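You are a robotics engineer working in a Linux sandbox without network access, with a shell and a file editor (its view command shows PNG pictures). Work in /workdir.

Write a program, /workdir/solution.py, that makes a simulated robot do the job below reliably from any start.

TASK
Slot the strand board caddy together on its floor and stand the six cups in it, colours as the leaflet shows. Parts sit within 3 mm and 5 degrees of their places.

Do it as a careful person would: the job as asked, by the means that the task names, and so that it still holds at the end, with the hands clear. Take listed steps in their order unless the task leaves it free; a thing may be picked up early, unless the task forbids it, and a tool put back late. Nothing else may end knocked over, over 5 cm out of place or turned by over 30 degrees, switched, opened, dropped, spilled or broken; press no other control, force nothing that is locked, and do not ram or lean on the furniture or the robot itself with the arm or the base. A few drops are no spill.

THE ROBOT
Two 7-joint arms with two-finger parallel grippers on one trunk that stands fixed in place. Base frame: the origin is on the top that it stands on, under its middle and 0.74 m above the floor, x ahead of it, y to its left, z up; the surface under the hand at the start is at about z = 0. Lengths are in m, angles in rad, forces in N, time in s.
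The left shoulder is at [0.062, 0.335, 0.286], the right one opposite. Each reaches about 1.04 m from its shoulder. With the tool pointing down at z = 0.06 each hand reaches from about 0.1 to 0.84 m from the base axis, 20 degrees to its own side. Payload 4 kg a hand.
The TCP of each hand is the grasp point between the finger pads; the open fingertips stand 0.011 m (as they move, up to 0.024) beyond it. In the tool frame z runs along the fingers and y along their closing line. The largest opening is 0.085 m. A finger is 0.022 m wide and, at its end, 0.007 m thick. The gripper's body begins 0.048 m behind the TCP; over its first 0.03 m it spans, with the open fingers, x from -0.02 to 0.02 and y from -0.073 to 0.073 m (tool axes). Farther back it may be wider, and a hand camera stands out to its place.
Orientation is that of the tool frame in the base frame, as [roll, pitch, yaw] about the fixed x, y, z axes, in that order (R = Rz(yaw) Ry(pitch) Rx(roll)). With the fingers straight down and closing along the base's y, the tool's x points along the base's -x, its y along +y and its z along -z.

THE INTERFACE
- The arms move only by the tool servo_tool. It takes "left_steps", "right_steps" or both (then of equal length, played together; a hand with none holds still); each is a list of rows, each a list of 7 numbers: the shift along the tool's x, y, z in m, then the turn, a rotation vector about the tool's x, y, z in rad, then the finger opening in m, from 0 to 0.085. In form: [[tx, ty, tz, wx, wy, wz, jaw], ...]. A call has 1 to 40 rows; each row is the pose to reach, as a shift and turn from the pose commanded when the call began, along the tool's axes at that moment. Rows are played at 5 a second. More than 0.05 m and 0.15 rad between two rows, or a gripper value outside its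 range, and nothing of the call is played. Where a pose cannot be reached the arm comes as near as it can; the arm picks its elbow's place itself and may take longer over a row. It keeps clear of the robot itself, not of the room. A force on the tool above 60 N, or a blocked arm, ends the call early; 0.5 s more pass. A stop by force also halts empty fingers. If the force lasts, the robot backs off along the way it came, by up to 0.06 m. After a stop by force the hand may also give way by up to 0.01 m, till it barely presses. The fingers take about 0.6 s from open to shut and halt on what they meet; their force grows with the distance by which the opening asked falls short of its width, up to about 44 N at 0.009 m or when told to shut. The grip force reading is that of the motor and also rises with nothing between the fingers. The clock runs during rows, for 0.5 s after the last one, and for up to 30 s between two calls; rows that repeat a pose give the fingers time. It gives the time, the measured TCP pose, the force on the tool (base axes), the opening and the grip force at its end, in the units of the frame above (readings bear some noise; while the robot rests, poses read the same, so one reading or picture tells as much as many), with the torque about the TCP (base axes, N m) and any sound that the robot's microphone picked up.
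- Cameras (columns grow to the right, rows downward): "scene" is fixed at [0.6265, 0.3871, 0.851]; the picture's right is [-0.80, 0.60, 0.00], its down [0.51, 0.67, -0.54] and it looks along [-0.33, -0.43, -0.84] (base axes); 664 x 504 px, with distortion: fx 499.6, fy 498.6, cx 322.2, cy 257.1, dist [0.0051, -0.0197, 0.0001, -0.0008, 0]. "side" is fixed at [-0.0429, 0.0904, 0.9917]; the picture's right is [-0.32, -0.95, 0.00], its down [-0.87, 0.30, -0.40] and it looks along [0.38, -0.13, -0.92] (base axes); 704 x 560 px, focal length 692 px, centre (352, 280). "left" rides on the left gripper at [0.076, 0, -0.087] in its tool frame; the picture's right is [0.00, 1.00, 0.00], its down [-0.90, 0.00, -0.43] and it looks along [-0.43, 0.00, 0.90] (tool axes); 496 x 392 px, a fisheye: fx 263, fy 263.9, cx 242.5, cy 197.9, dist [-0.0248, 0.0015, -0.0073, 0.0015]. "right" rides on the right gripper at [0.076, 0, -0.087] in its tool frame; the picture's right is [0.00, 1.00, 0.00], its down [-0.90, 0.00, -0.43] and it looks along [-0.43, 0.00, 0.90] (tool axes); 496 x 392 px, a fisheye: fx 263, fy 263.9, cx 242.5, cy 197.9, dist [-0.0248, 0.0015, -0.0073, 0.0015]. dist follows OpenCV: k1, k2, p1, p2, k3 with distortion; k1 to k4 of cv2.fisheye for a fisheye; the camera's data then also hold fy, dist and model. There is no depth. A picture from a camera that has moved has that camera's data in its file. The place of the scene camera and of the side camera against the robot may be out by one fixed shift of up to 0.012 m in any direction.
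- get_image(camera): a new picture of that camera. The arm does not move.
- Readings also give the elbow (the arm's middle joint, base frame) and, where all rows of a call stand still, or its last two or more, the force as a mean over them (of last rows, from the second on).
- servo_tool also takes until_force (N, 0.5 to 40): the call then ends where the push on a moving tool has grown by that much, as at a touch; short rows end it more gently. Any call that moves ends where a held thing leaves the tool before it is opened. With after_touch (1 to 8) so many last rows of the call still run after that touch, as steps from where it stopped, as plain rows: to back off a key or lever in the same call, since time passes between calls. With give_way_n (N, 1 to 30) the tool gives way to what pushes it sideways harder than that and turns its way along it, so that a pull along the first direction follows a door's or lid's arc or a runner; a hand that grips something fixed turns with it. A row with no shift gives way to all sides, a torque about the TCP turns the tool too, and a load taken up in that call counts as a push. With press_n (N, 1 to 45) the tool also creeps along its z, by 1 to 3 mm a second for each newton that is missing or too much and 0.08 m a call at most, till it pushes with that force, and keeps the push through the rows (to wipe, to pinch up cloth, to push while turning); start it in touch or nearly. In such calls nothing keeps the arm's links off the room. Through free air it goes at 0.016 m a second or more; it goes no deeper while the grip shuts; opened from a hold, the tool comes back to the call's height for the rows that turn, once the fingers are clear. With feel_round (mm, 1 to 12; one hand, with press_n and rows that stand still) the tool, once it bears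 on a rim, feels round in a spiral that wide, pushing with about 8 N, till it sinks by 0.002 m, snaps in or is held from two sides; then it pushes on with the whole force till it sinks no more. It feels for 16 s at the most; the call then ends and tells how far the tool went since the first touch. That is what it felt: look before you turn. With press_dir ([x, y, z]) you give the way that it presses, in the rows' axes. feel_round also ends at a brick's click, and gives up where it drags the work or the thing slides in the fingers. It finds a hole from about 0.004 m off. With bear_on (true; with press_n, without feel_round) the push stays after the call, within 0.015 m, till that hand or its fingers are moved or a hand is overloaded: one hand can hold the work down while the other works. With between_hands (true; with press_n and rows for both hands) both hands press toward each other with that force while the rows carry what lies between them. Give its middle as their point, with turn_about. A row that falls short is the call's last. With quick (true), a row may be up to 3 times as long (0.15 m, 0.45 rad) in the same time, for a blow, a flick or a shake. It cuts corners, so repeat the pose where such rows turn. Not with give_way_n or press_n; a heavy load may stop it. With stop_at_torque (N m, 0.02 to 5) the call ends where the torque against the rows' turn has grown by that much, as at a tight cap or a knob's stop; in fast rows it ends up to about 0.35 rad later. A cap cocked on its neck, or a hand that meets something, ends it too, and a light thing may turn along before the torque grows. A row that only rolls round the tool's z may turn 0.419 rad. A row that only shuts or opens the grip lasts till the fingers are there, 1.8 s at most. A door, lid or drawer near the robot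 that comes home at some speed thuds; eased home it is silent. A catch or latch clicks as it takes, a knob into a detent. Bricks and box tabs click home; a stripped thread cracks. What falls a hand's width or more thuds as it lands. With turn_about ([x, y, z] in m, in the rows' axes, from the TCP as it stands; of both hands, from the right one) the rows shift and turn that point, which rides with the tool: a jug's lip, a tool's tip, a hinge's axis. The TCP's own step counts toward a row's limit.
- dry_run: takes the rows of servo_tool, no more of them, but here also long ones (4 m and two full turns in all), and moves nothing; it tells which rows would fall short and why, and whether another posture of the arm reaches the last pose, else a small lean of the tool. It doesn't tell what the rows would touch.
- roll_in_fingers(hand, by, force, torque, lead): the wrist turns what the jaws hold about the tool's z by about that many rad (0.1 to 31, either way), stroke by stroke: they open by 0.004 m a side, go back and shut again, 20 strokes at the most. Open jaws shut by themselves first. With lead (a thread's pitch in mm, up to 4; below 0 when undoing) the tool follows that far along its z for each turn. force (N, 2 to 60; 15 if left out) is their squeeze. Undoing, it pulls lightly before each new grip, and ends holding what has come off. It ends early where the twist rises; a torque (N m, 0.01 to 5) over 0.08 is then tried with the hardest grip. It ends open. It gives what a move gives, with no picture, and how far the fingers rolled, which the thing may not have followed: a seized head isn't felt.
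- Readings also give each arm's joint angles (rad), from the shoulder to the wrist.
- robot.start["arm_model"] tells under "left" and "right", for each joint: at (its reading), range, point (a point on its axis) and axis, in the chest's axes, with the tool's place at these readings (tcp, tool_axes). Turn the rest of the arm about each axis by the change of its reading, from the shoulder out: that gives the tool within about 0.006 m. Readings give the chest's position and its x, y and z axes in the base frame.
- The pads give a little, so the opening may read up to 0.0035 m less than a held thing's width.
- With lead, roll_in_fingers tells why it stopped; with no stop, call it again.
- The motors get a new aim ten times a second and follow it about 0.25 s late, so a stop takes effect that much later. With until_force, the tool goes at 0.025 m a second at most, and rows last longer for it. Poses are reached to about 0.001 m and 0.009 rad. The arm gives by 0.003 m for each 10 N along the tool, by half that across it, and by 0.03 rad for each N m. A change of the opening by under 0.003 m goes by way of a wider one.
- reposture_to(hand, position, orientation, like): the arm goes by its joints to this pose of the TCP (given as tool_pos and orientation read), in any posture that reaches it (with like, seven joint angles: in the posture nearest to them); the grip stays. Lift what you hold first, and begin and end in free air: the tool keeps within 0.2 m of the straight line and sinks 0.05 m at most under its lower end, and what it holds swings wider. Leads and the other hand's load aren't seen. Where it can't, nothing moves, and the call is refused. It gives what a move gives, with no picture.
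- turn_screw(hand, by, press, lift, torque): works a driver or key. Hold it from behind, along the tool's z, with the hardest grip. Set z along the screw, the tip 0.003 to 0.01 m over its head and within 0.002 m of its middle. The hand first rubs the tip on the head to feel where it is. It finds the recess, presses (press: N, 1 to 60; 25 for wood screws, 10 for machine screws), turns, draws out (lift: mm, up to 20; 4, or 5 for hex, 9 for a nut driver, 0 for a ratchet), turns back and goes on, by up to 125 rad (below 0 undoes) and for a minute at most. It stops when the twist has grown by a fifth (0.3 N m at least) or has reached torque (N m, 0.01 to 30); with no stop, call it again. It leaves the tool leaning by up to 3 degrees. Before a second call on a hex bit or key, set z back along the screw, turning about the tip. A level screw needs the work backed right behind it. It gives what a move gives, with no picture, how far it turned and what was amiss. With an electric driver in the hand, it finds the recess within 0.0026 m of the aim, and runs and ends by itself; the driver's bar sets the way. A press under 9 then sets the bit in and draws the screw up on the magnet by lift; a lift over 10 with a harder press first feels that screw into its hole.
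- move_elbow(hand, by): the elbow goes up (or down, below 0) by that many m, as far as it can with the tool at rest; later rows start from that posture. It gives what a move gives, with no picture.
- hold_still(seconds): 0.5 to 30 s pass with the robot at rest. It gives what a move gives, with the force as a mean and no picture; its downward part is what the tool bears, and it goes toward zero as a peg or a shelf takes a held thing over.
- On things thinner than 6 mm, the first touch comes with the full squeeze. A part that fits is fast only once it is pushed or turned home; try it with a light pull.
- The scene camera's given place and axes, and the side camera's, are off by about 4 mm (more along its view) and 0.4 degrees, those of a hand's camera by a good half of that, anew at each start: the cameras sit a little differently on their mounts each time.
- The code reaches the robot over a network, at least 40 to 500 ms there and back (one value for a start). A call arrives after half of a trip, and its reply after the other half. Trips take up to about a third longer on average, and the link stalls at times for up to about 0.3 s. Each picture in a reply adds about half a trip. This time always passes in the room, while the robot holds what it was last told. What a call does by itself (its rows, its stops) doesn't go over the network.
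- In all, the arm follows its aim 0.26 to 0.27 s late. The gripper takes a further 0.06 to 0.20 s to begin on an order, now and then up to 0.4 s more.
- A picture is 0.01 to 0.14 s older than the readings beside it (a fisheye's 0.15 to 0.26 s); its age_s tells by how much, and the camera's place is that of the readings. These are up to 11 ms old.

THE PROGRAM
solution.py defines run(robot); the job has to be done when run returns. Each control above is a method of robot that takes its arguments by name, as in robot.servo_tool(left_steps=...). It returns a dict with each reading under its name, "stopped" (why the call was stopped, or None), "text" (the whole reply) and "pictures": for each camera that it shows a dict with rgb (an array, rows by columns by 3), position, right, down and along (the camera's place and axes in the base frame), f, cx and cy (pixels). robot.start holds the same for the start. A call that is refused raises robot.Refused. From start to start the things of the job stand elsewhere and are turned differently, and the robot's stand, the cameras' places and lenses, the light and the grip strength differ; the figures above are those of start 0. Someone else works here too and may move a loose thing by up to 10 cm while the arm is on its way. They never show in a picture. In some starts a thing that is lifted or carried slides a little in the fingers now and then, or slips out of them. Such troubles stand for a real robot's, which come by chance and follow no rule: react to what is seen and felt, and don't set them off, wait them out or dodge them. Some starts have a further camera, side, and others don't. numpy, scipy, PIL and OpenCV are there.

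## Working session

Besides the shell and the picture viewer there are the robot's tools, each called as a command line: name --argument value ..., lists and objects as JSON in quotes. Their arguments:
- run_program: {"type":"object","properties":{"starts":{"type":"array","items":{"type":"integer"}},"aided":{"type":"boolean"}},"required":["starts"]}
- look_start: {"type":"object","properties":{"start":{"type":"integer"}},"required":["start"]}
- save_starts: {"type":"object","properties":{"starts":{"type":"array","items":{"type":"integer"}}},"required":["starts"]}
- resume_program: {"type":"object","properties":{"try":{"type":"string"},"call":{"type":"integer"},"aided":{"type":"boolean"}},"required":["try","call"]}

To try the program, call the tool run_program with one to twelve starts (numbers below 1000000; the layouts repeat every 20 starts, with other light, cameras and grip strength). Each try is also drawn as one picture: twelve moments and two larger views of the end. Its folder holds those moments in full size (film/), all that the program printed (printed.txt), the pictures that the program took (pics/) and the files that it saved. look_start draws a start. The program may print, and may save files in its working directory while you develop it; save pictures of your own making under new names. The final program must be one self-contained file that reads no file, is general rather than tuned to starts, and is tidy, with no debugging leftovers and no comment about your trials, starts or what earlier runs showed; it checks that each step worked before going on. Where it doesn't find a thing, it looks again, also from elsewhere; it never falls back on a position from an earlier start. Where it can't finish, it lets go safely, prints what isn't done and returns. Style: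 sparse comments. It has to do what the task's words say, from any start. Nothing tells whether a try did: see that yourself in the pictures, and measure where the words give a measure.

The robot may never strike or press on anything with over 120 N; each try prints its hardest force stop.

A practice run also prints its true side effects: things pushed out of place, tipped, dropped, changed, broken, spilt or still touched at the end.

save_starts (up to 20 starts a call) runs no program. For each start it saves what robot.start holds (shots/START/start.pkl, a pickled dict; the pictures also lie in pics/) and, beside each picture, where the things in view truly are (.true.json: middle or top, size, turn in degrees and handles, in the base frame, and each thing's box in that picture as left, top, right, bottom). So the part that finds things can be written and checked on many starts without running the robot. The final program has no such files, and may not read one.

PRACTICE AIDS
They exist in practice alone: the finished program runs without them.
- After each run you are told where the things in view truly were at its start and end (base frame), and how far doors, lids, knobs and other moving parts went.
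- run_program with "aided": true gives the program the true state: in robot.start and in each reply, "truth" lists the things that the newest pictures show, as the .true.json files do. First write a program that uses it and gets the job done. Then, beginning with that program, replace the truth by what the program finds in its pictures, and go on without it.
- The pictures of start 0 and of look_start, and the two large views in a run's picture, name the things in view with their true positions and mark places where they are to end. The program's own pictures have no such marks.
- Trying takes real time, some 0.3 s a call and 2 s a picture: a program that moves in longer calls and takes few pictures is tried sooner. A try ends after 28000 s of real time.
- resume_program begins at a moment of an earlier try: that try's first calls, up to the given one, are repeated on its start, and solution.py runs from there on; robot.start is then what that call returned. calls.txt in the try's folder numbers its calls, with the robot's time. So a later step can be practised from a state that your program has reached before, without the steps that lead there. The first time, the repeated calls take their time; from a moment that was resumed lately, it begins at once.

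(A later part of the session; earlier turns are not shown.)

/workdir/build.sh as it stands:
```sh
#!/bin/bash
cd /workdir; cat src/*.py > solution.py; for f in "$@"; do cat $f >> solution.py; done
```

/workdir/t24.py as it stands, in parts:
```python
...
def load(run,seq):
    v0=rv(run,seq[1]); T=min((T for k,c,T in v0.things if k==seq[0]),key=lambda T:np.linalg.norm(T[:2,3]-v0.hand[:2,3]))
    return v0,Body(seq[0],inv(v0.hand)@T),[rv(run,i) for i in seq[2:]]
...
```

run_program --starts '[266,268,269,270,271,272,273,275]'

```text
start 266: the program crashed; ended at 0 s after 0 calls; force stops 0; side effects: none; picture: runs/034_start266/film.png
truly, at the start (base frame, m): caddy floor middle [0.203, -0.154, 0.006], turned 100.0 degrees; caddy side middle [0.15, 0.16, 0.034], turned -82.0 degrees; caddy side middle [0.257, 0.175, 0.034], turned -82.0 degrees; cross board middle [0.186, 0.165, 0.028], turned -82.0 degrees; cross board middle [0.222, 0.17, 0.028], turned -82.0 degrees; cross board middle [0.293, 0.18, 0.028], turned -82.0 degrees; cross board middle [0.329, 0.185, 0.028], turned -82.0 degrees; handle board middle [0.364, 0.189, 0.066], turned -82.0 degrees; red parts cup middle [0.302, -0.361, 0.031], turned -38.0 degrees; red parts cup middle [0.268, -0.497, 0.031], turned -113.0 degrees; yellow parts cup middle [0.177, -0.446, 0.031], turned -19.0 degrees; yellow parts cup middle [0.175, -0.34, 0.031], turned -12.0 degrees; blue parts cup middle [0.374, -0.196, 0.031], turned -144.0 degrees; blue parts cup middle [0.429, -0.496, 0.031], turned -41.0 degrees; caddy leaflet middle [0.563, -0.11, 0.133], turned -90.0 degrees; spacer sleeve middle [0.285, -0.565, 0.011], turned -90.0 degrees
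truly, at the end (base frame, m): caddy floor middle [0.203, -0.154, 0.006], turned 100.0 degrees; caddy side middle [0.15, 0.16, 0.034], turned -82.0 degrees; caddy side middle [0.257, 0.175, 0.034], turned -82.0 degrees; cross board middle [0.186, 0.165, 0.028], turned -82.0 degrees; cross board middle [0.222, 0.17, 0.028], turned -82.0 degrees; cross board middle [0.293, 0.18, 0.028], turned -82.0 degrees; cross board middle [0.329, 0.185, 0.028], turned -82.0 degrees; handle board middle [0.364, 0.189, 0.066], turned -82.0 degrees; red parts cup middle [0.302, -0.361, 0.031], turned -38.0 degrees; red parts cup middle [0.268, -0.497, 0.031], turned -113.0 degrees; yellow parts cup middle [0.177, -0.446, 0.031], turned -19.0 degrees; yellow parts cup middle [0.175, -0.34, 0.031], turned -12.0 degrees; blue parts cup middle [0.374, -0.196, 0.031], turned -144.0 degrees; blue parts cup middle [0.429, -0.496, 0.031], turned -41.0 degrees; caddy leaflet middle [0.563, -0.11, 0.133], turned -90.0 degrees; spacer sleeve middle [0.285, -0.565, 0.011], turned -90.0 degrees
Traceback (most recent call last):
  File "solution.py", line 2473, in run
    _run(robot)
    ~~~~^^^^^^^
  File "solution.py", line 2431, in run
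    _run(robot); LOG('say','MEM',resource.getrusage(resource.RUSAGE_SELF).ru_maxrss//1024,resource.getrlimit(resource.RLIMIT_AS))
    ~~~~^^^^^^^
  File "solution.py", line 2431, in run
    _run(robot); LOG('say','MEM',resource.getrusage(resource.RUSAGE_SELF).ru_maxrss//1024,resource.getrlimit(resource.RLIMIT_AS))
    ~~~~^^^^^^^
  File "solution.py", line 2431, in run
    _run(robot); LOG('say','MEM',resource.getrusage(resource.RUSAGE_SELF).ru_maxrss//1024,resource.getrlimit(resource.RLIMIT_AS))
    ~~~~^^^^^^^
RecursionError: maximum recursion depth exceeded

start 268: the program crashed; ended at 0 s after 0 calls; force stops 0; side effects: none; picture: runs/034_start268/film.png
truly, at the start (base frame, m): caddy floor middle [0.386, -0.038, 0.006], turned 86.0 degrees; caddy side middle [0.241, 0.257, 0.034], turned -69.0 degrees; caddy side middle [0.342, 0.296, 0.034], turned -69.0 degrees; cross board middle [0.275, 0.27, 0.028], turned -69.0 degrees; cross board middle [0.309, 0.283, 0.028], turned -69.0 degrees; cross board middle [0.376, 0.308, 0.028], turned -69.0 degrees; cross board middle [0.41, 0.321, 0.028], turned -69.0 degrees; handle board middle [0.443, 0.334, 0.066], turned -69.0 degrees; red parts cup middle [0.534, -0.29, 0.031], turned 157.0 degrees; red parts cup middle [0.401, -0.332, 0.031], turned 61.0 degrees; yellow parts cup middle [0.2, 0.014, 0.031], turned 37.0 degrees; yellow parts cup middle [0.053, -0.17, 0.031], turned 173.0 degrees; blue parts cup middle [0.429, -0.239, 0.031], turned 151.0 degrees; blue parts cup middle [0.096, -0.03, 0.031], turned 163.0 degrees; caddy leaflet middle [0.636, 0.078, 0.133], turned -87.0 degrees; slotted board holder middle [0.342, 0.296, 0.011], turned -69.0 degrees
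truly, at the end (base frame, m): caddy floor middle [0.386, -0.038, 0.006], turned 86.0 degrees; caddy side middle [0.241, 0.257, 0.034], turned -69.0 degrees; caddy side middle [0.342, 0.296, 0.034], turned -69.0 degrees; cross board middle [0.275, 0.27, 0.028], turned -69.0 degrees; cross board middle [0.309, 0.283, 0.028], turned -69.0 degrees; cross board middle [0.376, 0.308, 0.028], turned -69.0 degrees; cross board middle [0.41, 0.321, 0.028], turned -69.0 degrees; handle board middle [0.443, 0.334, 0.066], turned -69.0 degrees; red parts cup middle [0.534, -0.29, 0.031], turned 157.0 degrees; red parts cup middle [0.401, -0.332, 0.031], turned 61.0 degrees; yellow parts cup middle [0.2, 0.014, 0.031], turned 37.0 degrees; yellow parts cup middle [0.053, -0.17, 0.031], turned 173.0 degrees; blue parts cup middle [0.429, -0.239, 0.031], turned 151.0 degrees; blue parts cup middle [0.096, -0.03, 0.031], turned 163.0 degrees; caddy leaflet middle [0.636, 0.078, 0.133], turned -87.0 degrees; slotted board holder middle [0.342, 0.296, 0.011], turned -69.0 degrees
Traceback (most recent call last):
  File "solution.py", line 2473, in run
    _run(robot)
    ~~~~^^^^^^^
  File "solution.py", line 2431, in run
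    _run(robot); LOG('say','MEM',resource.getrusage(resource.RUSAGE_SELF).ru_maxrss//1024,resource.getrlimit(resource.RLIMIT_AS))
    ~~~~^^^^^^^
  File "solution.py", line 2431, in run
    _run(robot); LOG('say','MEM',resource.getrusage(resource.RUSAGE_SELF).ru_maxrss//1024,resource.getrlimit(resource.RLIMIT_AS))
    ~~~~^^^^^^^
  File "solution.py", line 2431, in run
    _run(robot); LOG('say','MEM',resource.getrusage(resource.RUSAGE_SELF).ru_maxrss//1024,resource.getrlimit(resource.RLIMIT_AS))
    ~~~~^^^^^^^
RecursionError: maximum recursion depth exceeded

start 269: the program crashed; ended at 0 s after 0 calls; force stops 0; side effects: none; picture: runs/034_start269/film.png
truly, at the start (base frame, m): caddy floor middle [0.233, -0.027, 0.006], turned -88.0 degrees; caddy side middle [0.19, 0.288, 0.034], turned -91.0 degrees; caddy side middle [0.298, 0.286, 0.034], turned -91.0 degrees; cross board middle [0.226, 0.287, 0.028], turned -91.0 degrees; cross board middle [0.262, 0.287, 0.028], turned -91.0 degrees; cross board middle [0.334, 0.286, 0.028], turned -91.0 degrees; cross board middle [0.37, 0.286, 0.028], turned -91.0 degrees; handle board middle [0.406, 0.285, 0.066], turned -91.0 degrees; red parts cup middle [0.041, -0.119, 0.031], turned -140.0 degrees; red parts cup middle [0.336, -0.216, 0.031], turned 42.0 degrees; yellow parts cup middle [0.394, -0.012, 0.031], turned 81.0 degrees; yellow parts cup middle [0.441, -0.39, 0.031], turned 91.0 degrees; blue parts cup middle [0.491, -0.241, 0.031], turned -8.0 degrees; blue parts cup middle [0.212, -0.247, 0.031], turned -102.0 degrees; caddy leaflet middle [0.568, 0.02, 0.133], turned -92.0 degrees; slotted board holder middle [0.298, 0.286, 0.011], turned -91.0 degrees
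truly, at the end (base frame, m): caddy floor middle [0.233, -0.027, 0.006], turned -88.0 degrees; caddy side middle [0.19, 0.288, 0.034], turned -91.0 degrees; caddy side middle [0.298, 0.286, 0.034], turned -91.0 degrees; cross board middle [0.226, 0.287, 0.028], turned -91.0 degrees; cross board middle [0.262, 0.287, 0.028], turned -91.0 degrees; cross board middle [0.334, 0.286, 0.028], turned -91.0 degrees; cross board middle [0.37, 0.286, 0.028], turned -91.0 degrees; handle board middle [0.406, 0.285, 0.066], turned -91.0 degrees; red parts cup middle [0.041, -0.119, 0.031], turned -140.0 degrees; red parts cup middle [0.336, -0.216, 0.031], turned 42.0 degrees; yellow parts cup middle [0.394, -0.012, 0.031], turned 81.0 degrees; yellow parts cup middle [0.441, -0.39, 0.031], turned 91.0 degrees; blue parts cup middle [0.491, -0.241, 0.031], turned -8.0 degrees; blue parts cup middle [0.212, -0.247, 0.031], turned -102.0 degrees; caddy leaflet middle [0.568, 0.02, 0.133], turned -92.0 degrees; slotted board holder middle [0.298, 0.286, 0.011], turned -91.0 degrees
Traceback (most recent call last):
  File "solution.py", line 2473, in run
    _run(robot)
    ~~~~^^^^^^^
  File "solution.py", line 2431, in run
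    _run(robot); LOG('say','MEM',resource.getrusage(resource.RUSAGE_SELF).ru_maxrss//1024,resource.getrlimit(resource.RLIMIT_AS))
    ~~~~^^^^^^^
  File "solution.py", line 2431, in run
    _run(robot); LOG('say','MEM',resource.getrusage(resource.RUSAGE_SELF).ru_maxrss//1024,resource.getrlimit(resource.RLIMIT_AS))
    ~~~~^^^^^^^
  File "solution.py", line 2431, in run
    _run(robot); LOG('say','MEM',resource.getrusage(resource.RUSAGE_SELF).ru_maxrss//1024,resource.getrlimit(resource.RLIMIT_AS))
    ~~~~^^^^^^^
RecursionError: maximum recursion depth exceeded

start 270: the program crashed; ended at 0 s after 0 calls; force stops 0; side effects: none; picture: runs/034_start270/film.png
truly, at the start (base frame, m): caddy floor middle [0.341, -0.124, 0.006], turned -100.0 degrees; caddy side middle [0.268, 0.234, 0.034], turned -109.0 degrees; caddy side middle [0.37, 0.199, 0.034], turned -109.0 degrees; cross board middle [0.302, 0.223, 0.028], turned -109.0 degrees; cross board middle [0.336, 0.211, 0.028], turned -109.0 degrees; cross board middle [0.404, 0.187, 0.028], turned -109.0 degrees; cross board middle [0.438, 0.175, 0.028], turned -109.0 degrees; handle board middle [0.472, 0.163, 0.066], turned -109.0 degrees; red parts cup middle [0.096, -0.201, 0.031], turned -170.0 degrees; red parts cup middle [0.558, -0.308, 0.031], turned 6.0 degrees; yellow parts cup middle [0.449, -0.373, 0.031], turned -99.0 degrees; yellow parts cup middle [0.526, -0.469, 0.031], turned 53.0 degrees; blue parts cup middle [0.509, -0.227, 0.031], turned -64.0 degrees; blue parts cup middle [0.321, -0.324, 0.031], turned -117.0 degrees; slotted board holder middle [0.37, 0.199, 0.011], turned -109.0 degrees; caddy leaflet middle [0.672, -0.035, 0.133], turned -89.0 degrees
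truly, at the end (base frame, m): caddy floor middle [0.341, -0.124, 0.006], turned -100.0 degrees; caddy side middle [0.268, 0.234, 0.034], turned -109.0 degrees; caddy side middle [0.37, 0.199, 0.034], turned -109.0 degrees; cross board middle [0.302, 0.223, 0.028], turned -109.0 degrees; cross board middle [0.336, 0.211, 0.028], turned -109.0 degrees; cross board middle [0.404, 0.187, 0.028], turned -109.0 degrees; cross board middle [0.438, 0.175, 0.028], turned -109.0 degrees; handle board middle [0.472, 0.163, 0.066], turned -109.0 degrees; red parts cup middle [0.096, -0.201, 0.031], turned -170.0 degrees; red parts cup middle [0.558, -0.308, 0.031], turned 6.0 degrees; yellow parts cup middle [0.449, -0.373, 0.031], turned -99.0 degrees; yellow parts cup middle [0.526, -0.469, 0.031], turned 53.0 degrees; blue parts cup middle [0.509, -0.227, 0.031], turned -64.0 degrees; blue parts cup middle [0.321, -0.324, 0.031], turned -117.0 degrees; slotted board holder middle [0.37, 0.199, 0.011], turned -109.0 degrees; caddy leaflet middle [0.672, -0.035, 0.133], turned -89.0 degrees
Traceback (most recent call last):
  File "solution.py", line 2473, in run
    _run(robot)
    ~~~~^^^^^^^
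  File "solution.py", line 2431, in run
    _run(robot); LOG('say','MEM',resource.getrusage(resource.RUSAGE_SELF).ru_maxrss//1024,resource.getrlimit(resource.RLIMIT_AS))
    ~~~~^^^^^^^
  File "solution.py", line 2431, in run
    _run(robot); LOG('say','MEM',resource.getrusage(resource.RUSAGE_SELF).ru_maxrss//1024,resource.getrlimit(resource.RLIMIT_AS))
    ~~~~^^^^^^^
  File "solution.py", line 2431, in run
    _run(robot); LOG('say','MEM',resource.getrusage(resource.RUSAGE_SELF).ru_maxrss//1024,resource.getrlimit(resource.RLIMIT_AS))
    ~~~~^^^^^^^
RecursionError: maximum recursion depth exceeded

start 271: the program crashed; ended at 0 s after 0 calls; force stops 0; side effects: none; picture: runs/034_start271/film.png
truly, at the start (base frame, m): caddy floor middle [0.388, 0.0, 0.006], turned 9.0 degrees; caddy side middle [0.195, 0.297, 0.034], turned -100.0 degrees; caddy side middle [0.301, 0.279, 0.034], turned -100.0 degrees; cross board middle [0.23, 0.291, 0.028], turned -100.0 degrees; cross board middle [0.266, 0.285, 0.028], turned -100.0 degrees; cross board middle [0.337, 0.273, 0.028], turned -100.0 degrees; cross board middle [0.372, 0.266, 0.028], turned -100.0 degrees; handle board middle [0.408, 0.26, 0.066], turned -100.0 degrees; red parts cup middle [0.202, -0.08, 0.031], turned 113.0 degrees; red parts cup middle [0.287, -0.162, 0.031], turned -37.0 degrees; yellow parts cup middle [0.367, -0.319, 0.031], turned 142.0 degrees; yellow parts cup middle [0.405, -0.227, 0.031], turned -34.0 degrees; blue parts cup middle [0.577, -0.291, 0.031], turned 77.0 degrees; blue parts cup middle [0.257, -0.26, 0.031], turned -129.0 degrees; slotted board holder middle [0.301, 0.279, 0.011], turned -100.0 degrees; caddy leaflet middle [0.657, 0.039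, 0.133], turned -87.0 degrees
truly, at the end (base frame, m): caddy floor middle [0.388, 0.0, 0.006], turned 9.0 degrees; caddy side middle [0.195, 0.297, 0.034], turned -100.0 degrees; caddy side middle [0.301, 0.279, 0.034], turned -100.0 degrees; cross board middle [0.23, 0.291, 0.028], turned -100.0 degrees; cross board middle [0.266, 0.285, 0.028], turned -100.0 degrees; cross board middle [0.337, 0.273, 0.028], turned -100.0 degrees; cross board middle [0.372, 0.266, 0.028], turned -100.0 degrees; handle board middle [0.408, 0.26, 0.066], turned -100.0 degrees; red parts cup middle [0.202, -0.08, 0.031], turned 113.0 degrees; red parts cup middle [0.287, -0.162, 0.031], turned -37.0 degrees; yellow parts cup middle [0.367, -0.319, 0.031], turned 142.0 degrees; yellow parts cup middle [0.405, -0.227, 0.031], turned -34.0 degrees; blue parts cup middle [0.577, -0.291, 0.031], turned 77.0 degrees; blue parts cup middle [0.257, -0.26, 0.031], turned -129.0 degrees; slotted board holder middle [0.301, 0.279, 0.011], turned -100.0 degrees; caddy leaflet middle [0.657, 0.039, 0.133], turned -87.0 degrees
Traceback (most recent call last):
  File "solution.py", line 2473, in run
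    _run(robot)
    ~~~~^^^^^^^
  File "solution.py", line 2431, in run
    _run(robot); LOG('say','MEM',resource.getrusage(resource.RUSAGE_SELF).ru_maxrss//1024,resource.getrlimit(resource.RLIMIT_AS))
    ~~~~^^^^^^^
  File "solution.py", line 2431, in run
    _run(robot); LOG('say','MEM',resource.getrusage(resource.RUSAGE_SELF).ru_maxrss//1024,resource.getrlimit(resource.RLIMIT_AS))
    ~~~~^^^^^^^
  File "solution.py", line 2431, in run
    _run(robot); LOG('say','MEM',resource.getrusage(resource.RUSAGE_SELF).ru_maxrss//1024,resource.getrlimit(resource.RLIMIT_AS))
    ~~~~^^^^^^^
RecursionError: maximum recursion depth exceeded

start 272: the program crashed; ended at 0 s after 0 calls; force stops 0; side effects: none; picture: runs/034_start272/film.png
truly, at the start (base frame, m): caddy floor middle [0.157, -0.149, 0.006], turned 178.0 degrees; caddy side middle [0.148, 0.085, 0.034], turned -75.0 degrees; caddy side middle [0.252, 0.113, 0.034], turned -75.0 degrees; cross board middle [0.183, 0.094, 0.028], turned -75.0 degrees; cross board middle [0.218, 0.104, 0.028], turned -75.0 degrees; cross board middle [0.287, 0.122, 0.028], turned -75.0 degrees; cross board middle [0.322, 0.132, 0.028], turned -75.0 degrees; handle board middle [0.357, 0.141, 0.066], turned -75.0 degrees; red parts cup middle [0.39, -0.15, 0.031], turned 149.0 degrees; red parts cup middle [0.411, -0.38, 0.031], turned -27.0 degrees; yellow parts cup middle [0.165, -0.344, 0.031], turned -99.0 degrees; yellow parts cup middle [0.38, -0.55, 0.031], turned 0.0 degrees; blue parts cup middle [0.174, -0.447, 0.031], turned 150.0 degrees; blue parts cup middle [0.275, -0.361, 0.031], turned -95.0 degrees; caddy leaflet middle [0.568, -0.115, 0.133], turned -92.0 degrees; spacer sleeve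 middle [0.285, -0.565, 0.011], turned -90.0 degrees
truly, at the end (base frame, m): caddy floor middle [0.157, -0.149, 0.006], turned 178.0 degrees; caddy side middle [0.148, 0.085, 0.034], turned -75.0 degrees; caddy side middle [0.252, 0.113, 0.034], turned -75.0 degrees; cross board middle [0.183, 0.094, 0.028], turned -75.0 degrees; cross board middle [0.218, 0.104, 0.028], turned -75.0 degrees; cross board middle [0.287, 0.122, 0.028], turned -75.0 degrees; cross board middle [0.322, 0.132, 0.028], turned -75.0 degrees; handle board middle [0.357, 0.141, 0.066], turned -75.0 degrees; red parts cup middle [0.39, -0.15, 0.031], turned 149.0 degrees; red parts cup middle [0.411, -0.38, 0.031], turned -27.0 degrees; yellow parts cup middle [0.165, -0.344, 0.031], turned -99.0 degrees; yellow parts cup middle [0.38, -0.55, 0.031], turned 0.0 degrees; blue parts cup middle [0.174, -0.447, 0.031], turned 150.0 degrees; blue parts cup middle [0.275, -0.361, 0.031], turned -95.0 degrees; caddy leaflet middle [0.568, -0.115, 0.133], turned -92.0 degrees; spacer sleeve middle [0.285, -0.565, 0.011], turned -90.0 degrees
Traceback (most recent call last):
  File "solution.py", line 2473, in run
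    _run(robot)
    ~~~~^^^^^^^
  File "solution.py", line 2431, in run
    _run(robot); LOG('say','MEM',resource.getrusage(resource.RUSAGE_SELF).ru_maxrss//1024,resource.getrlimit(resource.RLIMIT_AS))
    ~~~~^^^^^^^
  File "solution.py", line 2431, in run
    _run(robot); LOG('say','MEM',resource.getrusage(resource.RUSAGE_SELF).ru_maxrss//1024,resource.getrlimit(resource.RLIMIT_AS))
    ~~~~^^^^^^^
  File "solution.py", line 2431, in run
    _run(robot); LOG('say','MEM',resource.getrusage(resource.RUSAGE_SELF).ru_maxrss//1024,resource.getrlimit(resource.RLIMIT_AS))
    ~~~~^^^^^^^
RecursionError: maximum recursion depth exceeded

start 273: the program crashed; ended at 0 s after 0 calls; force stops 0; side effects: none; picture: runs/034_start273/film.png
truly, at the start (base frame, m): caddy floor middle [0.374, -0.137, 0.006], turned -94.0 degrees; caddy side middle [0.253, 0.17, 0.034], turned -68.0 degrees; caddy side middle [0.353, 0.21, 0.034], turned -68.0 degrees; cross board middle [0.287, 0.183, 0.028], turned -68.0 degrees; cross board middle [0.32, 0.197, 0.028], turned -68.0 degrees; cross board middle [0.387, 0.224, 0.028], turned -68.0 degrees; cross board middle [0.42, 0.237, 0.028], turned -68.0 degrees; handle board middle [0.454, 0.251, 0.066], turned -68.0 degrees; red parts cup middle [0.226, -0.082, 0.031], turned 47.0 degrees; red parts cup middle [0.19, -0.311, 0.031], turned 81.0 degrees; yellow parts cup middle [0.518, -0.373, 0.031], turned -143.0 degrees; yellow parts cup middle [0.432, -0.352, 0.031], turned 108.0 degrees; blue parts cup middle [0.511, -0.104, 0.031], turned 92.0 degrees; blue parts cup middle [0.29, -0.349, 0.031], turned 114.0 degrees; slotted board holder middle [0.353, 0.21, 0.011], turned -68.0 degrees; spacer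 sleeve middle [0.385, -0.515, 0.011], turned -90.0 degrees
truly, at the end (base frame, m): caddy floor middle [0.374, -0.137, 0.006], turned -94.0 degrees; caddy side middle [0.253, 0.17, 0.034], turned -68.0 degrees; caddy side middle [0.353, 0.21, 0.034], turned -68.0 degrees; cross board middle [0.287, 0.183, 0.028], turned -68.0 degrees; cross board middle [0.32, 0.197, 0.028], turned -68.0 degrees; cross board middle [0.387, 0.224, 0.028], turned -68.0 degrees; cross board middle [0.42, 0.237, 0.028], turned -68.0 degrees; handle board middle [0.454, 0.251, 0.066], turned -68.0 degrees; red parts cup middle [0.226, -0.082, 0.031], turned 47.0 degrees; red parts cup middle [0.19, -0.311, 0.031], turned 81.0 degrees; yellow parts cup middle [0.518, -0.373, 0.031], turned -143.0 degrees; yellow parts cup middle [0.432, -0.352, 0.031], turned 108.0 degrees; blue parts cup middle [0.511, -0.104, 0.031], turned 92.0 degrees; blue parts cup middle [0.29, -0.349, 0.031], turned 114.0 degrees; slotted board holder middle [0.353, 0.21, 0.011], turned -68.0 degrees; spacer sleeve middle [0.385, -0.515, 0.011], turned -90.0 degrees
Traceback (most recent call last):
  File "solution.py", line 2473, in run
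    _run(robot)
    ~~~~^^^^^^^
  File "solution.py", line 2431, in run
    _run(robot); LOG('say','MEM',resource.getrusage(resource.RUSAGE_SELF).ru_maxrss//1024,resource.getrlimit(resource.RLIMIT_AS))
    ~~~~^^^^^^^
  File "solution.py", line 2431, in run
    _run(robot); LOG('say','MEM',resource.getrusage(resource.RUSAGE_SELF).ru_maxrss//1024,resource.getrlimit(resource.RLIMIT_AS))
    ~~~~^^^^^^^
  File "solution.py", line 2431, in run
    _run(robot); LOG('say','MEM',resource.getrusage(resource.RUSAGE_SELF).ru_maxrss//1024,resource.getrlimit(resource.RLIMIT_AS))
    ~~~~^^^^^^^
RecursionError: maximum recursion depth exceeded

start 275: the program crashed; ended at 0 s after 0 calls; force stops 0; side effects: none; picture: runs/034_start275/film.png
truly, at the start (base frame, m): caddy floor middle [0.354, -0.094, 0.006], turned -91.0 degrees; caddy side middle [0.225, 0.262, 0.034], turned -109.0 degrees; caddy side middle [0.327, 0.226, 0.034], turned -109.0 degrees; cross board middle [0.259, 0.25, 0.028], turned -109.0 degrees; cross board middle [0.293, 0.238, 0.028], turned -109.0 degrees; cross board middle [0.361, 0.214, 0.028], turned -109.0 degrees; cross board middle [0.395, 0.202, 0.028], turned -109.0 degrees; handle board middle [0.428, 0.19, 0.066], turned -109.0 degrees; red parts cup middle [0.164, -0.114, 0.031], turned 58.0 degrees; red parts cup middle [0.44, -0.305, 0.031], turned 114.0 degrees; yellow parts cup middle [0.353, -0.267, 0.031], turned 104.0 degrees; yellow parts cup middle [0.385, -0.399, 0.031], turned -178.0 degrees; blue parts cup middle [0.495, -0.144, 0.031], turned 123.0 degrees; blue parts cup middle [0.204, -0.345, 0.031], turned 170.0 degrees; slotted board holder middle [0.327, 0.226, 0.011], turned -109.0 degrees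; caddy leaflet middle [0.664, -0.122, 0.133], turned -92.0 degrees
truly, at the end (base frame, m): caddy floor middle [0.354, -0.094, 0.006], turned -91.0 degrees; caddy side middle [0.225, 0.262, 0.034], turned -109.0 degrees; caddy side middle [0.327, 0.226, 0.034], turned -109.0 degrees; cross board middle [0.259, 0.25, 0.028], turned -109.0 degrees; cross board middle [0.293, 0.238, 0.028], turned -109.0 degrees; cross board middle [0.361, 0.214, 0.028], turned -109.0 degrees; cross board middle [0.395, 0.202, 0.028], turned -109.0 degrees; handle board middle [0.428, 0.19, 0.066], turned -109.0 degrees; red parts cup middle [0.164, -0.114, 0.031], turned 58.0 degrees; red parts cup middle [0.44, -0.305, 0.031], turned 114.0 degrees; yellow parts cup middle [0.353, -0.267, 0.031], turned 104.0 degrees; yellow parts cup middle [0.385, -0.399, 0.031], turned -178.0 degrees; blue parts cup middle [0.495, -0.144, 0.031], turned 123.0 degrees; blue parts cup middle [0.204, -0.345, 0.031], turned 170.0 degrees; slotted board holder middle [0.327, 0.226, 0.011], turned -109.0 degrees; caddy leaflet middle [0.664, -0.122, 0.133], turned -92.0 degrees
Traceback (most recent call last):
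  File "solution.py", line 2473, in run
    _run(robot)
    ~~~~^^^^^^^
  File "solution.py", line 2431, in run
    _run(robot); LOG('say','MEM',resource.getrusage(resource.RUSAGE_SELF).ru_maxrss//1024,resource.getrlimit(resource.RLIMIT_AS))
    ~~~~^^^^^^^
  File "solution.py", line 2431, in run
    _run(robot); LOG('say','MEM',resource.getrusage(resource.RUSAGE_SELF).ru_maxrss//1024,resource.getrlimit(resource.RLIMIT_AS))
    ~~~~^^^^^^^
  File "solution.py", line 2431, in run
    _run(robot); LOG('say','MEM',resource.getrusage(resource.RUSAGE_SELF).ru_maxrss//1024,resource.getrlimit(resource.RLIMIT_AS))
    ~~~~^^^^^^^
RecursionError: maximum recursion depth exceeded
```

```bash
cd /workdir && sed -i 's/_run\b/_run6/g' x6.py && ./build.sh dev_tail.py x6.py && grep -n "_run" solution.py | cut -c1-80 && OMP_NUM_THREADS=1 python - <<'E'
import runpy,pickle,types,os
os.chdir('/tmp')
g=runpy.run_path('/workdir/solution.py')
class R:
    class Refused(Exception): pass
    start=pickle.load(open('/workdir/shots/6/start.pkl','rb'))
    def servo_tool(self,**k): raise SystemExit('first move reached')
    move_elbow=reposture_to=servo_tool
g['run'](R())
E
```

```text
2428:_run=run
2431:    _run(robot); LOG('say','MEM',resource.getrusage(resource.RUSAGE_SELF).r
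2459:_run6=run
2473:    _run6(robot)first move reached
```

run_program --starts '[266,268,269,270,271,272,273,275]'

```text
start 266: the program ran to its end; ended at 1156 s after 305 calls; force stops 0; side effects: none; picture: runs/035_start266/film.png
truly, at the start (base frame, m): caddy floor middle [0.203, -0.154, 0.006], turned 100.0 degrees; caddy side middle [0.15, 0.16, 0.034], turned -82.0 degrees; caddy side middle [0.257, 0.175, 0.034], turned -82.0 degrees; cross board middle [0.186, 0.165, 0.028], turned -82.0 degrees; cross board middle [0.222, 0.17, 0.028], turned -82.0 degrees; cross board middle [0.293, 0.18, 0.028], turned -82.0 degrees; cross board middle [0.329, 0.185, 0.028], turned -82.0 degrees; handle board middle [0.364, 0.189, 0.066], turned -82.0 degrees; red parts cup middle [0.302, -0.361, 0.031], turned -38.0 degrees; red parts cup middle [0.268, -0.497, 0.031], turned -113.0 degrees; yellow parts cup middle [0.177, -0.446, 0.031], turned -19.0 degrees; yellow parts cup middle [0.175, -0.34, 0.031], turned -12.0 degrees; blue parts cup middle [0.374, -0.196, 0.031], turned -144.0 degrees; blue parts cup middle [0.429, -0.496, 0.031], turned -41.0 degrees; caddy leaflet middle [0.563, -0.11, 0.133], turned -90.0 degrees; spacer sleeve middle [0.285, -0.565, 0.011], turned -90.0 degrees
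truly, at the end (base frame, m): caddy floor middle [0.198, -0.136, 0.006], turned 98.0 degrees; caddy side middle [0.136, -0.144, 0.029], turned 98.0 degrees; caddy side middle [0.261, -0.127, 0.029], turned -82.0 degrees; cross board middle [0.186, -0.042, 0.034], turned -172.0 degrees; cross board middle [0.195, -0.105, 0.034], turned -172.0 degrees; cross board middle [0.203, -0.167, 0.034], turned -172.0 degrees; cross board middle [0.211, -0.23, 0.034], turned -172.0 degrees; handle board middle [0.198, -0.136, 0.072], turned -83.0 degrees; red parts cup middle [0.302, -0.361, 0.031], turned -38.0 degrees; red parts cup middle [0.268, -0.497, 0.031], turned -113.0 degrees; yellow parts cup middle [0.177, -0.446, 0.031], turned -19.0 degrees; yellow parts cup middle [0.175, -0.34, 0.031], turned -12.0 degrees; blue parts cup middle [0.374, -0.196, 0.031], turned -144.0 degrees; blue parts cup middle [0.429, -0.496, 0.031], turned -41.0 degrees
Going on, though the left arm cannot get out of the way.
Going on, though the left arm cannot get out of the way.
Going on, though the left arm cannot get out of the way.
Going on, though the left arm cannot get out of the way.
Going on, though the left arm cannot get out of the way.
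Going on, though no arm can bring the blue cup to its place.
Stopped: the caddy cannot be looked over.
Not in place: yellow cup, yellow cup, blue cup, red cup, red cup, blue cup.

start 268: the program ran to its end; ended at 1317 s after 531 calls; force stops 0; side effects: none; picture: runs/035_start268/film.png
truly, at the start (base frame, m): caddy floor middle [0.386, -0.038, 0.006], turned 86.0 degrees; caddy side middle [0.241, 0.257, 0.034], turned -69.0 degrees; caddy side middle [0.342, 0.296, 0.034], turned -69.0 degrees; cross board middle [0.275, 0.27, 0.028], turned -69.0 degrees; cross board middle [0.309, 0.283, 0.028], turned -69.0 degrees; cross board middle [0.376, 0.308, 0.028], turned -69.0 degrees; cross board middle [0.41, 0.321, 0.028], turned -69.0 degrees; handle board middle [0.443, 0.334, 0.066], turned -69.0 degrees; red parts cup middle [0.534, -0.29, 0.031], turned 157.0 degrees; red parts cup middle [0.401, -0.332, 0.031], turned 61.0 degrees; yellow parts cup middle [0.2, 0.014, 0.031], turned 37.0 degrees; yellow parts cup middle [0.053, -0.17, 0.031], turned 173.0 degrees; blue parts cup middle [0.429, -0.239, 0.031], turned 151.0 degrees; blue parts cup middle [0.096, -0.03, 0.031], turned 163.0 degrees; caddy leaflet middle [0.636, 0.078, 0.133], turned -87.0 degrees; slotted board holder middle [0.342, 0.296, 0.011], turned -69.0 degrees
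truly, at the end (base frame, m): caddy floor middle [0.394, -0.037, 0.006], turned 86.0 degrees; caddy side middle [0.331, -0.032, 0.029], turned -94.0 degrees; caddy side middle [0.457, -0.042, 0.029], turned -94.0 degrees; cross board middle [0.387, -0.131, 0.034], turned 176.0 degrees; cross board middle [0.392, -0.069, 0.034], turned 176.0 degrees; cross board middle [0.397, -0.006, 0.034], turned -4.0 degrees; cross board middle [0.401, 0.057, 0.034], turned 176.0 degrees; handle board middle [0.394, -0.037, 0.072], turned -95.0 degrees; red parts cup middle [0.368, 0.027, 0.043], turned 176.0 degrees; red parts cup middle [0.422, -0.102, 0.043], turned -4.0 degrees; yellow parts cup middle [0.363, -0.035, 0.043], turned -4.0 degrees; yellow parts cup middle [0.426, -0.04, 0.043], turned 176.0 degrees; blue parts cup middle [0.43, 0.023, 0.043], turned 176.0 degrees; blue parts cup middle [0.358, -0.097, 0.043], turned 176.0 degrees; caddy leaflet middle [0.636, 0.078, 0.133], turned -87.0 degrees; spacer sleeve middle [0.384, -0.415, 0.011], turned -90.0 degrees
The caddy is together and the six cups stand in it.

start 269: the program ran to its end; ended at 555 s after 191 calls; force stops 0; side effects: none; picture: runs/035_start269/film.png
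truly, at the start (base frame, m): caddy floor middle [0.233, -0.027, 0.006], turned -88.0 degrees; caddy side middle [0.19, 0.288, 0.034], turned -91.0 degrees; caddy side middle [0.298, 0.286, 0.034], turned -91.0 degrees; cross board middle [0.226, 0.287, 0.028], turned -91.0 degrees; cross board middle [0.262, 0.287, 0.028], turned -91.0 degrees; cross board middle [0.334, 0.286, 0.028], turned -91.0 degrees; cross board middle [0.37, 0.286, 0.028], turned -91.0 degrees; handle board middle [0.406, 0.285, 0.066], turned -91.0 degrees; red parts cup middle [0.041, -0.119, 0.031], turned -140.0 degrees; red parts cup middle [0.336, -0.216, 0.031], turned 42.0 degrees; yellow parts cup middle [0.394, -0.012, 0.031], turned 81.0 degrees; yellow parts cup middle [0.441, -0.39, 0.031], turned 91.0 degrees; blue parts cup middle [0.491, -0.241, 0.031], turned -8.0 degrees; blue parts cup middle [0.212, -0.247, 0.031], turned -102.0 degrees; caddy leaflet middle [0.568, 0.02, 0.133], turned -92.0 degrees; slotted board holder middle [0.298, 0.286, 0.011], turned -91.0 degrees
truly, at the end (base frame, m): caddy floor middle [0.234, -0.028, 0.006], turned -88.0 degrees; caddy side middle [0.297, -0.025, 0.029], turned -88.0 degrees; caddy side middle [0.171, -0.03, 0.029], turned -88.0 degrees; cross board middle [0.235, -0.059, 0.034], turned -178.0 degrees; cross board middle [0.232, 0.004, 0.034], turned -178.0 degrees; cross board middle [0.23, 0.067, 0.034], turned -178.0 degrees; cross board middle [0.37, 0.286, 0.028], turned -91.0 degrees; handle board middle [0.336, -0.44, 0.022], turned -46.0 degrees; red parts cup middle [0.041, -0.119, 0.031], turned -140.0 degrees; red parts cup middle [0.336, -0.216, 0.031], turned 42.0 degrees; yellow parts cup middle [0.394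, -0.012, 0.031], turned 81.0 degrees; yellow parts cup middle [0.441, -0.39, 0.031], turned 91.0 degrees; blue parts cup middle [0.491, -0.241, 0.031], turned -8.0 degrees; blue parts cup middle [0.212, -0.247, 0.031], turned -102.0 degrees; spacer sleeve middle [0.292, -0.428, 0.013], turned -80.0 degrees; gear cover middle [0.275, -0.535, 0.013], turned -90.0 degrees
Stopped: the handle board lies where no hand can take it.
Not in place: cross board, handle board, yellow cup, yellow cup, blue cup, red cup, red cup, blue cup.

start 270: the program ran to its end; ended at 1163 s after 456 calls; force stops 0; side effects: none; picture: runs/035_start270/film.png
truly, at the start (base frame, m): caddy floor middle [0.341, -0.124, 0.006], turned -100.0 degrees; caddy side middle [0.268, 0.234, 0.034], turned -109.0 degrees; caddy side middle [0.37, 0.199, 0.034], turned -109.0 degrees; cross board middle [0.302, 0.223, 0.028], turned -109.0 degrees; cross board middle [0.336, 0.211, 0.028], turned -109.0 degrees; cross board middle [0.404, 0.187, 0.028], turned -109.0 degrees; cross board middle [0.438, 0.175, 0.028], turned -109.0 degrees; handle board middle [0.472, 0.163, 0.066], turned -109.0 degrees; red parts cup middle [0.096, -0.201, 0.031], turned -170.0 degrees; red parts cup middle [0.558, -0.308, 0.031], turned 6.0 degrees; yellow parts cup middle [0.449, -0.373, 0.031], turned -99.0 degrees; yellow parts cup middle [0.526, -0.469, 0.031], turned 53.0 degrees; blue parts cup middle [0.509, -0.227, 0.031], turned -64.0 degrees; blue parts cup middle [0.321, -0.324, 0.031], turned -117.0 degrees; slotted board holder middle [0.37, 0.199, 0.011], turned -109.0 degrees; caddy leaflet middle [0.672, -0.035, 0.133], turned -89.0 degrees
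truly, at the end (base frame, m): caddy floor middle [0.34, -0.124, 0.006], turned -99.0 degrees; caddy side middle [0.277, -0.114, 0.029], turned -99.0 degrees; caddy side middle [0.402, -0.134, 0.029], turned -99.0 degrees; cross board middle [0.335, -0.156, 0.034], turned 171.0 degrees; cross board middle [0.345, -0.093, 0.034], turned 171.0 degrees; cross board middle [0.355, -0.031, 0.034], turned 171.0 degrees; cross board middle [0.325, -0.218, 0.034], turned 171.0 degrees; handle board middle [0.339, -0.125, 0.072], turned -99.0 degrees; red parts cup middle [0.318, -0.057, 0.043], turned -9.0 degrees; red parts cup middle [0.36, -0.19, 0.043], turned -9.0 degrees; yellow parts cup middle [0.371, -0.129, 0.043], turned 81.0 degrees; yellow parts cup middle [0.308, -0.119, 0.043], turned 81.0 degrees; blue parts cup middle [0.299, -0.182, 0.043], turned -99.0 degrees; blue parts cup middle [0.38, -0.068, 0.043], turned 170.0 degrees; caddy leaflet middle [0.672, -0.035, 0.133], turned -89.0 degrees; slotted board holder middle [0.369, 0.199, 0.011], turned -109.0 degrees
The caddy is together and the six cups stand in it.

start 271: the program ran to its end; ended at 1057 s after 420 calls; force stops 0; side effects: none; picture: runs/035_start271/film.png
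truly, at the start (base frame, m): caddy floor middle [0.388, 0.0, 0.006], turned 9.0 degrees; caddy side middle [0.195, 0.297, 0.034], turned -100.0 degrees; caddy side middle [0.301, 0.279, 0.034], turned -100.0 degrees; cross board middle [0.23, 0.291, 0.028], turned -100.0 degrees; cross board middle [0.266, 0.285, 0.028], turned -100.0 degrees; cross board middle [0.337, 0.273, 0.028], turned -100.0 degrees; cross board middle [0.372, 0.266, 0.028], turned -100.0 degrees; handle board middle [0.408, 0.26, 0.066], turned -100.0 degrees; red parts cup middle [0.202, -0.08, 0.031], turned 113.0 degrees; red parts cup middle [0.287, -0.162, 0.031], turned -37.0 degrees; yellow parts cup middle [0.367, -0.319, 0.031], turned 142.0 degrees; yellow parts cup middle [0.405, -0.227, 0.031], turned -34.0 degrees; blue parts cup middle [0.577, -0.291, 0.031], turned 77.0 degrees; blue parts cup middle [0.257, -0.26, 0.031], turned -129.0 degrees; slotted board holder middle [0.301, 0.279, 0.011], turned -100.0 degrees; caddy leaflet middle [0.657, 0.039, 0.133], turned -87.0 degrees
truly, at the end (base frame, m): caddy floor middle [0.386, 0.004, 0.006], turned 9.0 degrees; caddy side middle [0.376, 0.067, 0.029], turned -171.0 degrees; caddy side middle [0.395, -0.058, 0.029], turned -171.0 degrees; cross board middle [0.292, -0.01, 0.034], turned -81.0 degrees; cross board middle [0.354, 0.0, 0.034], turned -81.0 degrees; cross board middle [0.416, 0.009, 0.034], turned -81.0 degrees; cross board middle [0.479, 0.019, 0.034], turned -81.0 degrees; handle board middle [0.385, 0.005, 0.072], turned -171.0 degrees; red parts cup middle [0.442, 0.045, 0.043], turned -171.0 degrees; red parts cup middle [0.329, -0.036, 0.043], turned 9.0 degrees; yellow parts cup middle [0.391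, -0.026, 0.043], turned 98.0 degrees; yellow parts cup middle [0.382, 0.037, 0.043], turned 9.0 degrees; blue parts cup middle [0.453, -0.017, 0.043], turned -171.0 degrees; blue parts cup middle [0.32, 0.026, 0.043], turned -81.0 degrees; caddy leaflet middle [0.657, 0.039, 0.133], turned -87.0 degrees; slotted board holder middle [0.303, 0.279, 0.011], turned -100.0 degrees
The caddy is together and the six cups stand in it.

start 272: the program ran to its end; ended at 411 s after 156 calls; force stops 0; side effects: none; picture: runs/035_start272/film.png
truly, at the start (base frame, m): caddy floor middle [0.157, -0.149, 0.006], turned 178.0 degrees; caddy side middle [0.148, 0.085, 0.034], turned -75.0 degrees; caddy side middle [0.252, 0.113, 0.034], turned -75.0 degrees; cross board middle [0.183, 0.094, 0.028], turned -75.0 degrees; cross board middle [0.218, 0.104, 0.028], turned -75.0 degrees; cross board middle [0.287, 0.122, 0.028], turned -75.0 degrees; cross board middle [0.322, 0.132, 0.028], turned -75.0 degrees; handle board middle [0.357, 0.141, 0.066], turned -75.0 degrees; red parts cup middle [0.39, -0.15, 0.031], turned 149.0 degrees; red parts cup middle [0.411, -0.38, 0.031], turned -27.0 degrees; yellow parts cup middle [0.165, -0.344, 0.031], turned -99.0 degrees; yellow parts cup middle [0.38, -0.55, 0.031], turned 0.0 degrees; blue parts cup middle [0.174, -0.447, 0.031], turned 150.0 degrees; blue parts cup middle [0.275, -0.361, 0.031], turned -95.0 degrees; caddy leaflet middle [0.568, -0.115, 0.133], turned -92.0 degrees; spacer sleeve middle [0.285, -0.565, 0.011], turned -90.0 degrees
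truly, at the end (base frame, m): caddy floor middle [0.196, -0.15, 0.006], turned 178.0 degrees; caddy side middle [0.193, -0.213, 0.029], turned -2.0 degrees; caddy side middle [0.198, -0.087, 0.029], turned 178.0 degrees; cross board middle [0.164, -0.149, 0.034], turned -92.0 degrees; cross board middle [0.228, -0.151, 0.034], turned -92.0 degrees; cross board middle [0.291, -0.154, 0.034], turned -92.0 degrees; cross board middle [0.322, 0.132, 0.028], turned -75.0 degrees; handle board middle [0.107, 0.065, 0.02], turned -75.0 degrees; red parts cup middle [0.39, -0.15, 0.031], turned 149.0 degrees; red parts cup middle [0.411, -0.38, 0.031], turned -27.0 degrees; yellow parts cup middle [0.165, -0.344, 0.031], turned -99.0 degrees; yellow parts cup middle [0.38, -0.55, 0.031], turned 0.0 degrees; blue parts cup middle [0.174, -0.447, 0.031], turned 150.0 degrees; blue parts cup middle [0.275, -0.361, 0.031], turned -95.0 degrees; slotted board holder middle [0.253, 0.113, 0.011], turned -75.0 degrees
Stopped: the handle board lies where no hand can take it.
Not in place: cross board, handle board, yellow cup, yellow cup, blue cup, red cup, red cup, blue cup.

start 273: the program ran to its end; ended at 2007 s after 749 calls; force stops 0; side effects: none; picture: runs/035_start273/film.png
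truly, at the start (base frame, m): caddy floor middle [0.374, -0.137, 0.006], turned -94.0 degrees; caddy side middle [0.253, 0.17, 0.034], turned -68.0 degrees; caddy side middle [0.353, 0.21, 0.034], turned -68.0 degrees; cross board middle [0.287, 0.183, 0.028], turned -68.0 degrees; cross board middle [0.32, 0.197, 0.028], turned -68.0 degrees; cross board middle [0.387, 0.224, 0.028], turned -68.0 degrees; cross board middle [0.42, 0.237, 0.028], turned -68.0 degrees; handle board middle [0.454, 0.251, 0.066], turned -68.0 degrees; red parts cup middle [0.226, -0.082, 0.031], turned 47.0 degrees; red parts cup middle [0.19, -0.311, 0.031], turned 81.0 degrees; yellow parts cup middle [0.518, -0.373, 0.031], turned -143.0 degrees; yellow parts cup middle [0.432, -0.352, 0.031], turned 108.0 degrees; blue parts cup middle [0.511, -0.104, 0.031], turned 92.0 degrees; blue parts cup middle [0.29, -0.349, 0.031], turned 114.0 degrees; slotted board holder middle [0.353, 0.21, 0.011], turned -68.0 degrees; spacer sleeve middle [0.385, -0.515, 0.011], turned -90.0 degrees
truly, at the end (base frame, m): caddy floor middle [0.373, -0.133, 0.006], turned -94.0 degrees; caddy side middle [0.436, -0.137, 0.029], turned -94.0 degrees; caddy side middle [0.31, -0.129, 0.029], turned 86.0 degrees; cross board middle [0.367, -0.227, 0.034], turned 176.0 degrees; cross board middle [0.372, -0.164, 0.034], turned 176.0 degrees; cross board middle [0.376, -0.101, 0.034], turned 176.0 degrees; cross board middle [0.38, -0.038, 0.034], turned -4.0 degrees; handle board middle [0.373, -0.133, 0.072], turned -94.0 degrees; red parts cup middle [0.4, -0.199, 0.043], turned -4.0 degrees; red parts cup middle [0.346, -0.069, 0.043], turned 175.0 degrees; yellow parts cup middle [0.341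, -0.132, 0.043], turned -4.0 degrees; yellow parts cup middle [0.404, -0.136, 0.043], turned 176.0 degrees; blue parts cup middle [0.337, -0.194, 0.043], turned 87.0 degrees; blue parts cup middle [0.409, -0.072, 0.043], turned 177.0 degrees; caddy leaflet middle [0.673, -0.082, 0.133], turned -88.0 degrees; spacer sleeve middle [0.385, -0.515, 0.011], turned -90.0 degrees
The caddy is together and the six cups stand in it.

start 275: the program ran to its end; ended at 1214 s after 459 calls; force stops 0; side effects: none; picture: runs/035_start275/film.png
truly, at the start (base frame, m): caddy floor middle [0.354, -0.094, 0.006], turned -91.0 degrees; caddy side middle [0.225, 0.262, 0.034], turned -109.0 degrees; caddy side middle [0.327, 0.226, 0.034], turned -109.0 degrees; cross board middle [0.259, 0.25, 0.028], turned -109.0 degrees; cross board middle [0.293, 0.238, 0.028], turned -109.0 degrees; cross board middle [0.361, 0.214, 0.028], turned -109.0 degrees; cross board middle [0.395, 0.202, 0.028], turned -109.0 degrees; handle board middle [0.428, 0.19, 0.066], turned -109.0 degrees; red parts cup middle [0.164, -0.114, 0.031], turned 58.0 degrees; red parts cup middle [0.44, -0.305, 0.031], turned 114.0 degrees; yellow parts cup middle [0.353, -0.267, 0.031], turned 104.0 degrees; yellow parts cup middle [0.385, -0.399, 0.031], turned -178.0 degrees; blue parts cup middle [0.495, -0.144, 0.031], turned 123.0 degrees; blue parts cup middle [0.204, -0.345, 0.031], turned 170.0 degrees; slotted board holder middle [0.327, 0.226, 0.011], turned -109.0 degrees; caddy leaflet middle [0.664, -0.122, 0.133], turned -92.0 degrees
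truly, at the end (base frame, m): caddy floor middle [0.356, -0.092, 0.006], turned -91.0 degrees; caddy side middle [0.292, -0.09, 0.029], turned -91.0 degrees; caddy side middle [0.418, -0.093, 0.029], turned -91.0 degrees; cross board middle [0.353, -0.186, 0.034], turned 179.0 degrees; cross board middle [0.355, -0.123, 0.034], turned 179.0 degrees; cross board middle [0.356, -0.06, 0.034], turned 179.0 degrees; cross board middle [0.357, 0.003, 0.034], turned 179.0 degrees; handle board middle [0.355, -0.092, 0.072], turned -91.0 degrees; red parts cup middle [0.386, -0.156, 0.043], turned -1.0 degrees; red parts cup middle [0.326, -0.028, 0.043], turned 179.0 degrees; yellow parts cup middle [0.387, -0.092, 0.043], turned 89.0 degrees; yellow parts cup middle [0.324, -0.091, 0.043], turned -91.0 degrees; blue parts cup middle [0.388, -0.029, 0.043], turned 179.0 degrees; blue parts cup middle [0.322, -0.154, 0.043], turned -1.0 degrees; caddy leaflet middle [0.664, -0.122, 0.133], turned -92.0 degrees; slotted board holder middle [0.327, 0.226, 0.011], turned -110.0 degrees
The caddy is together and the six cups stand in it.
```

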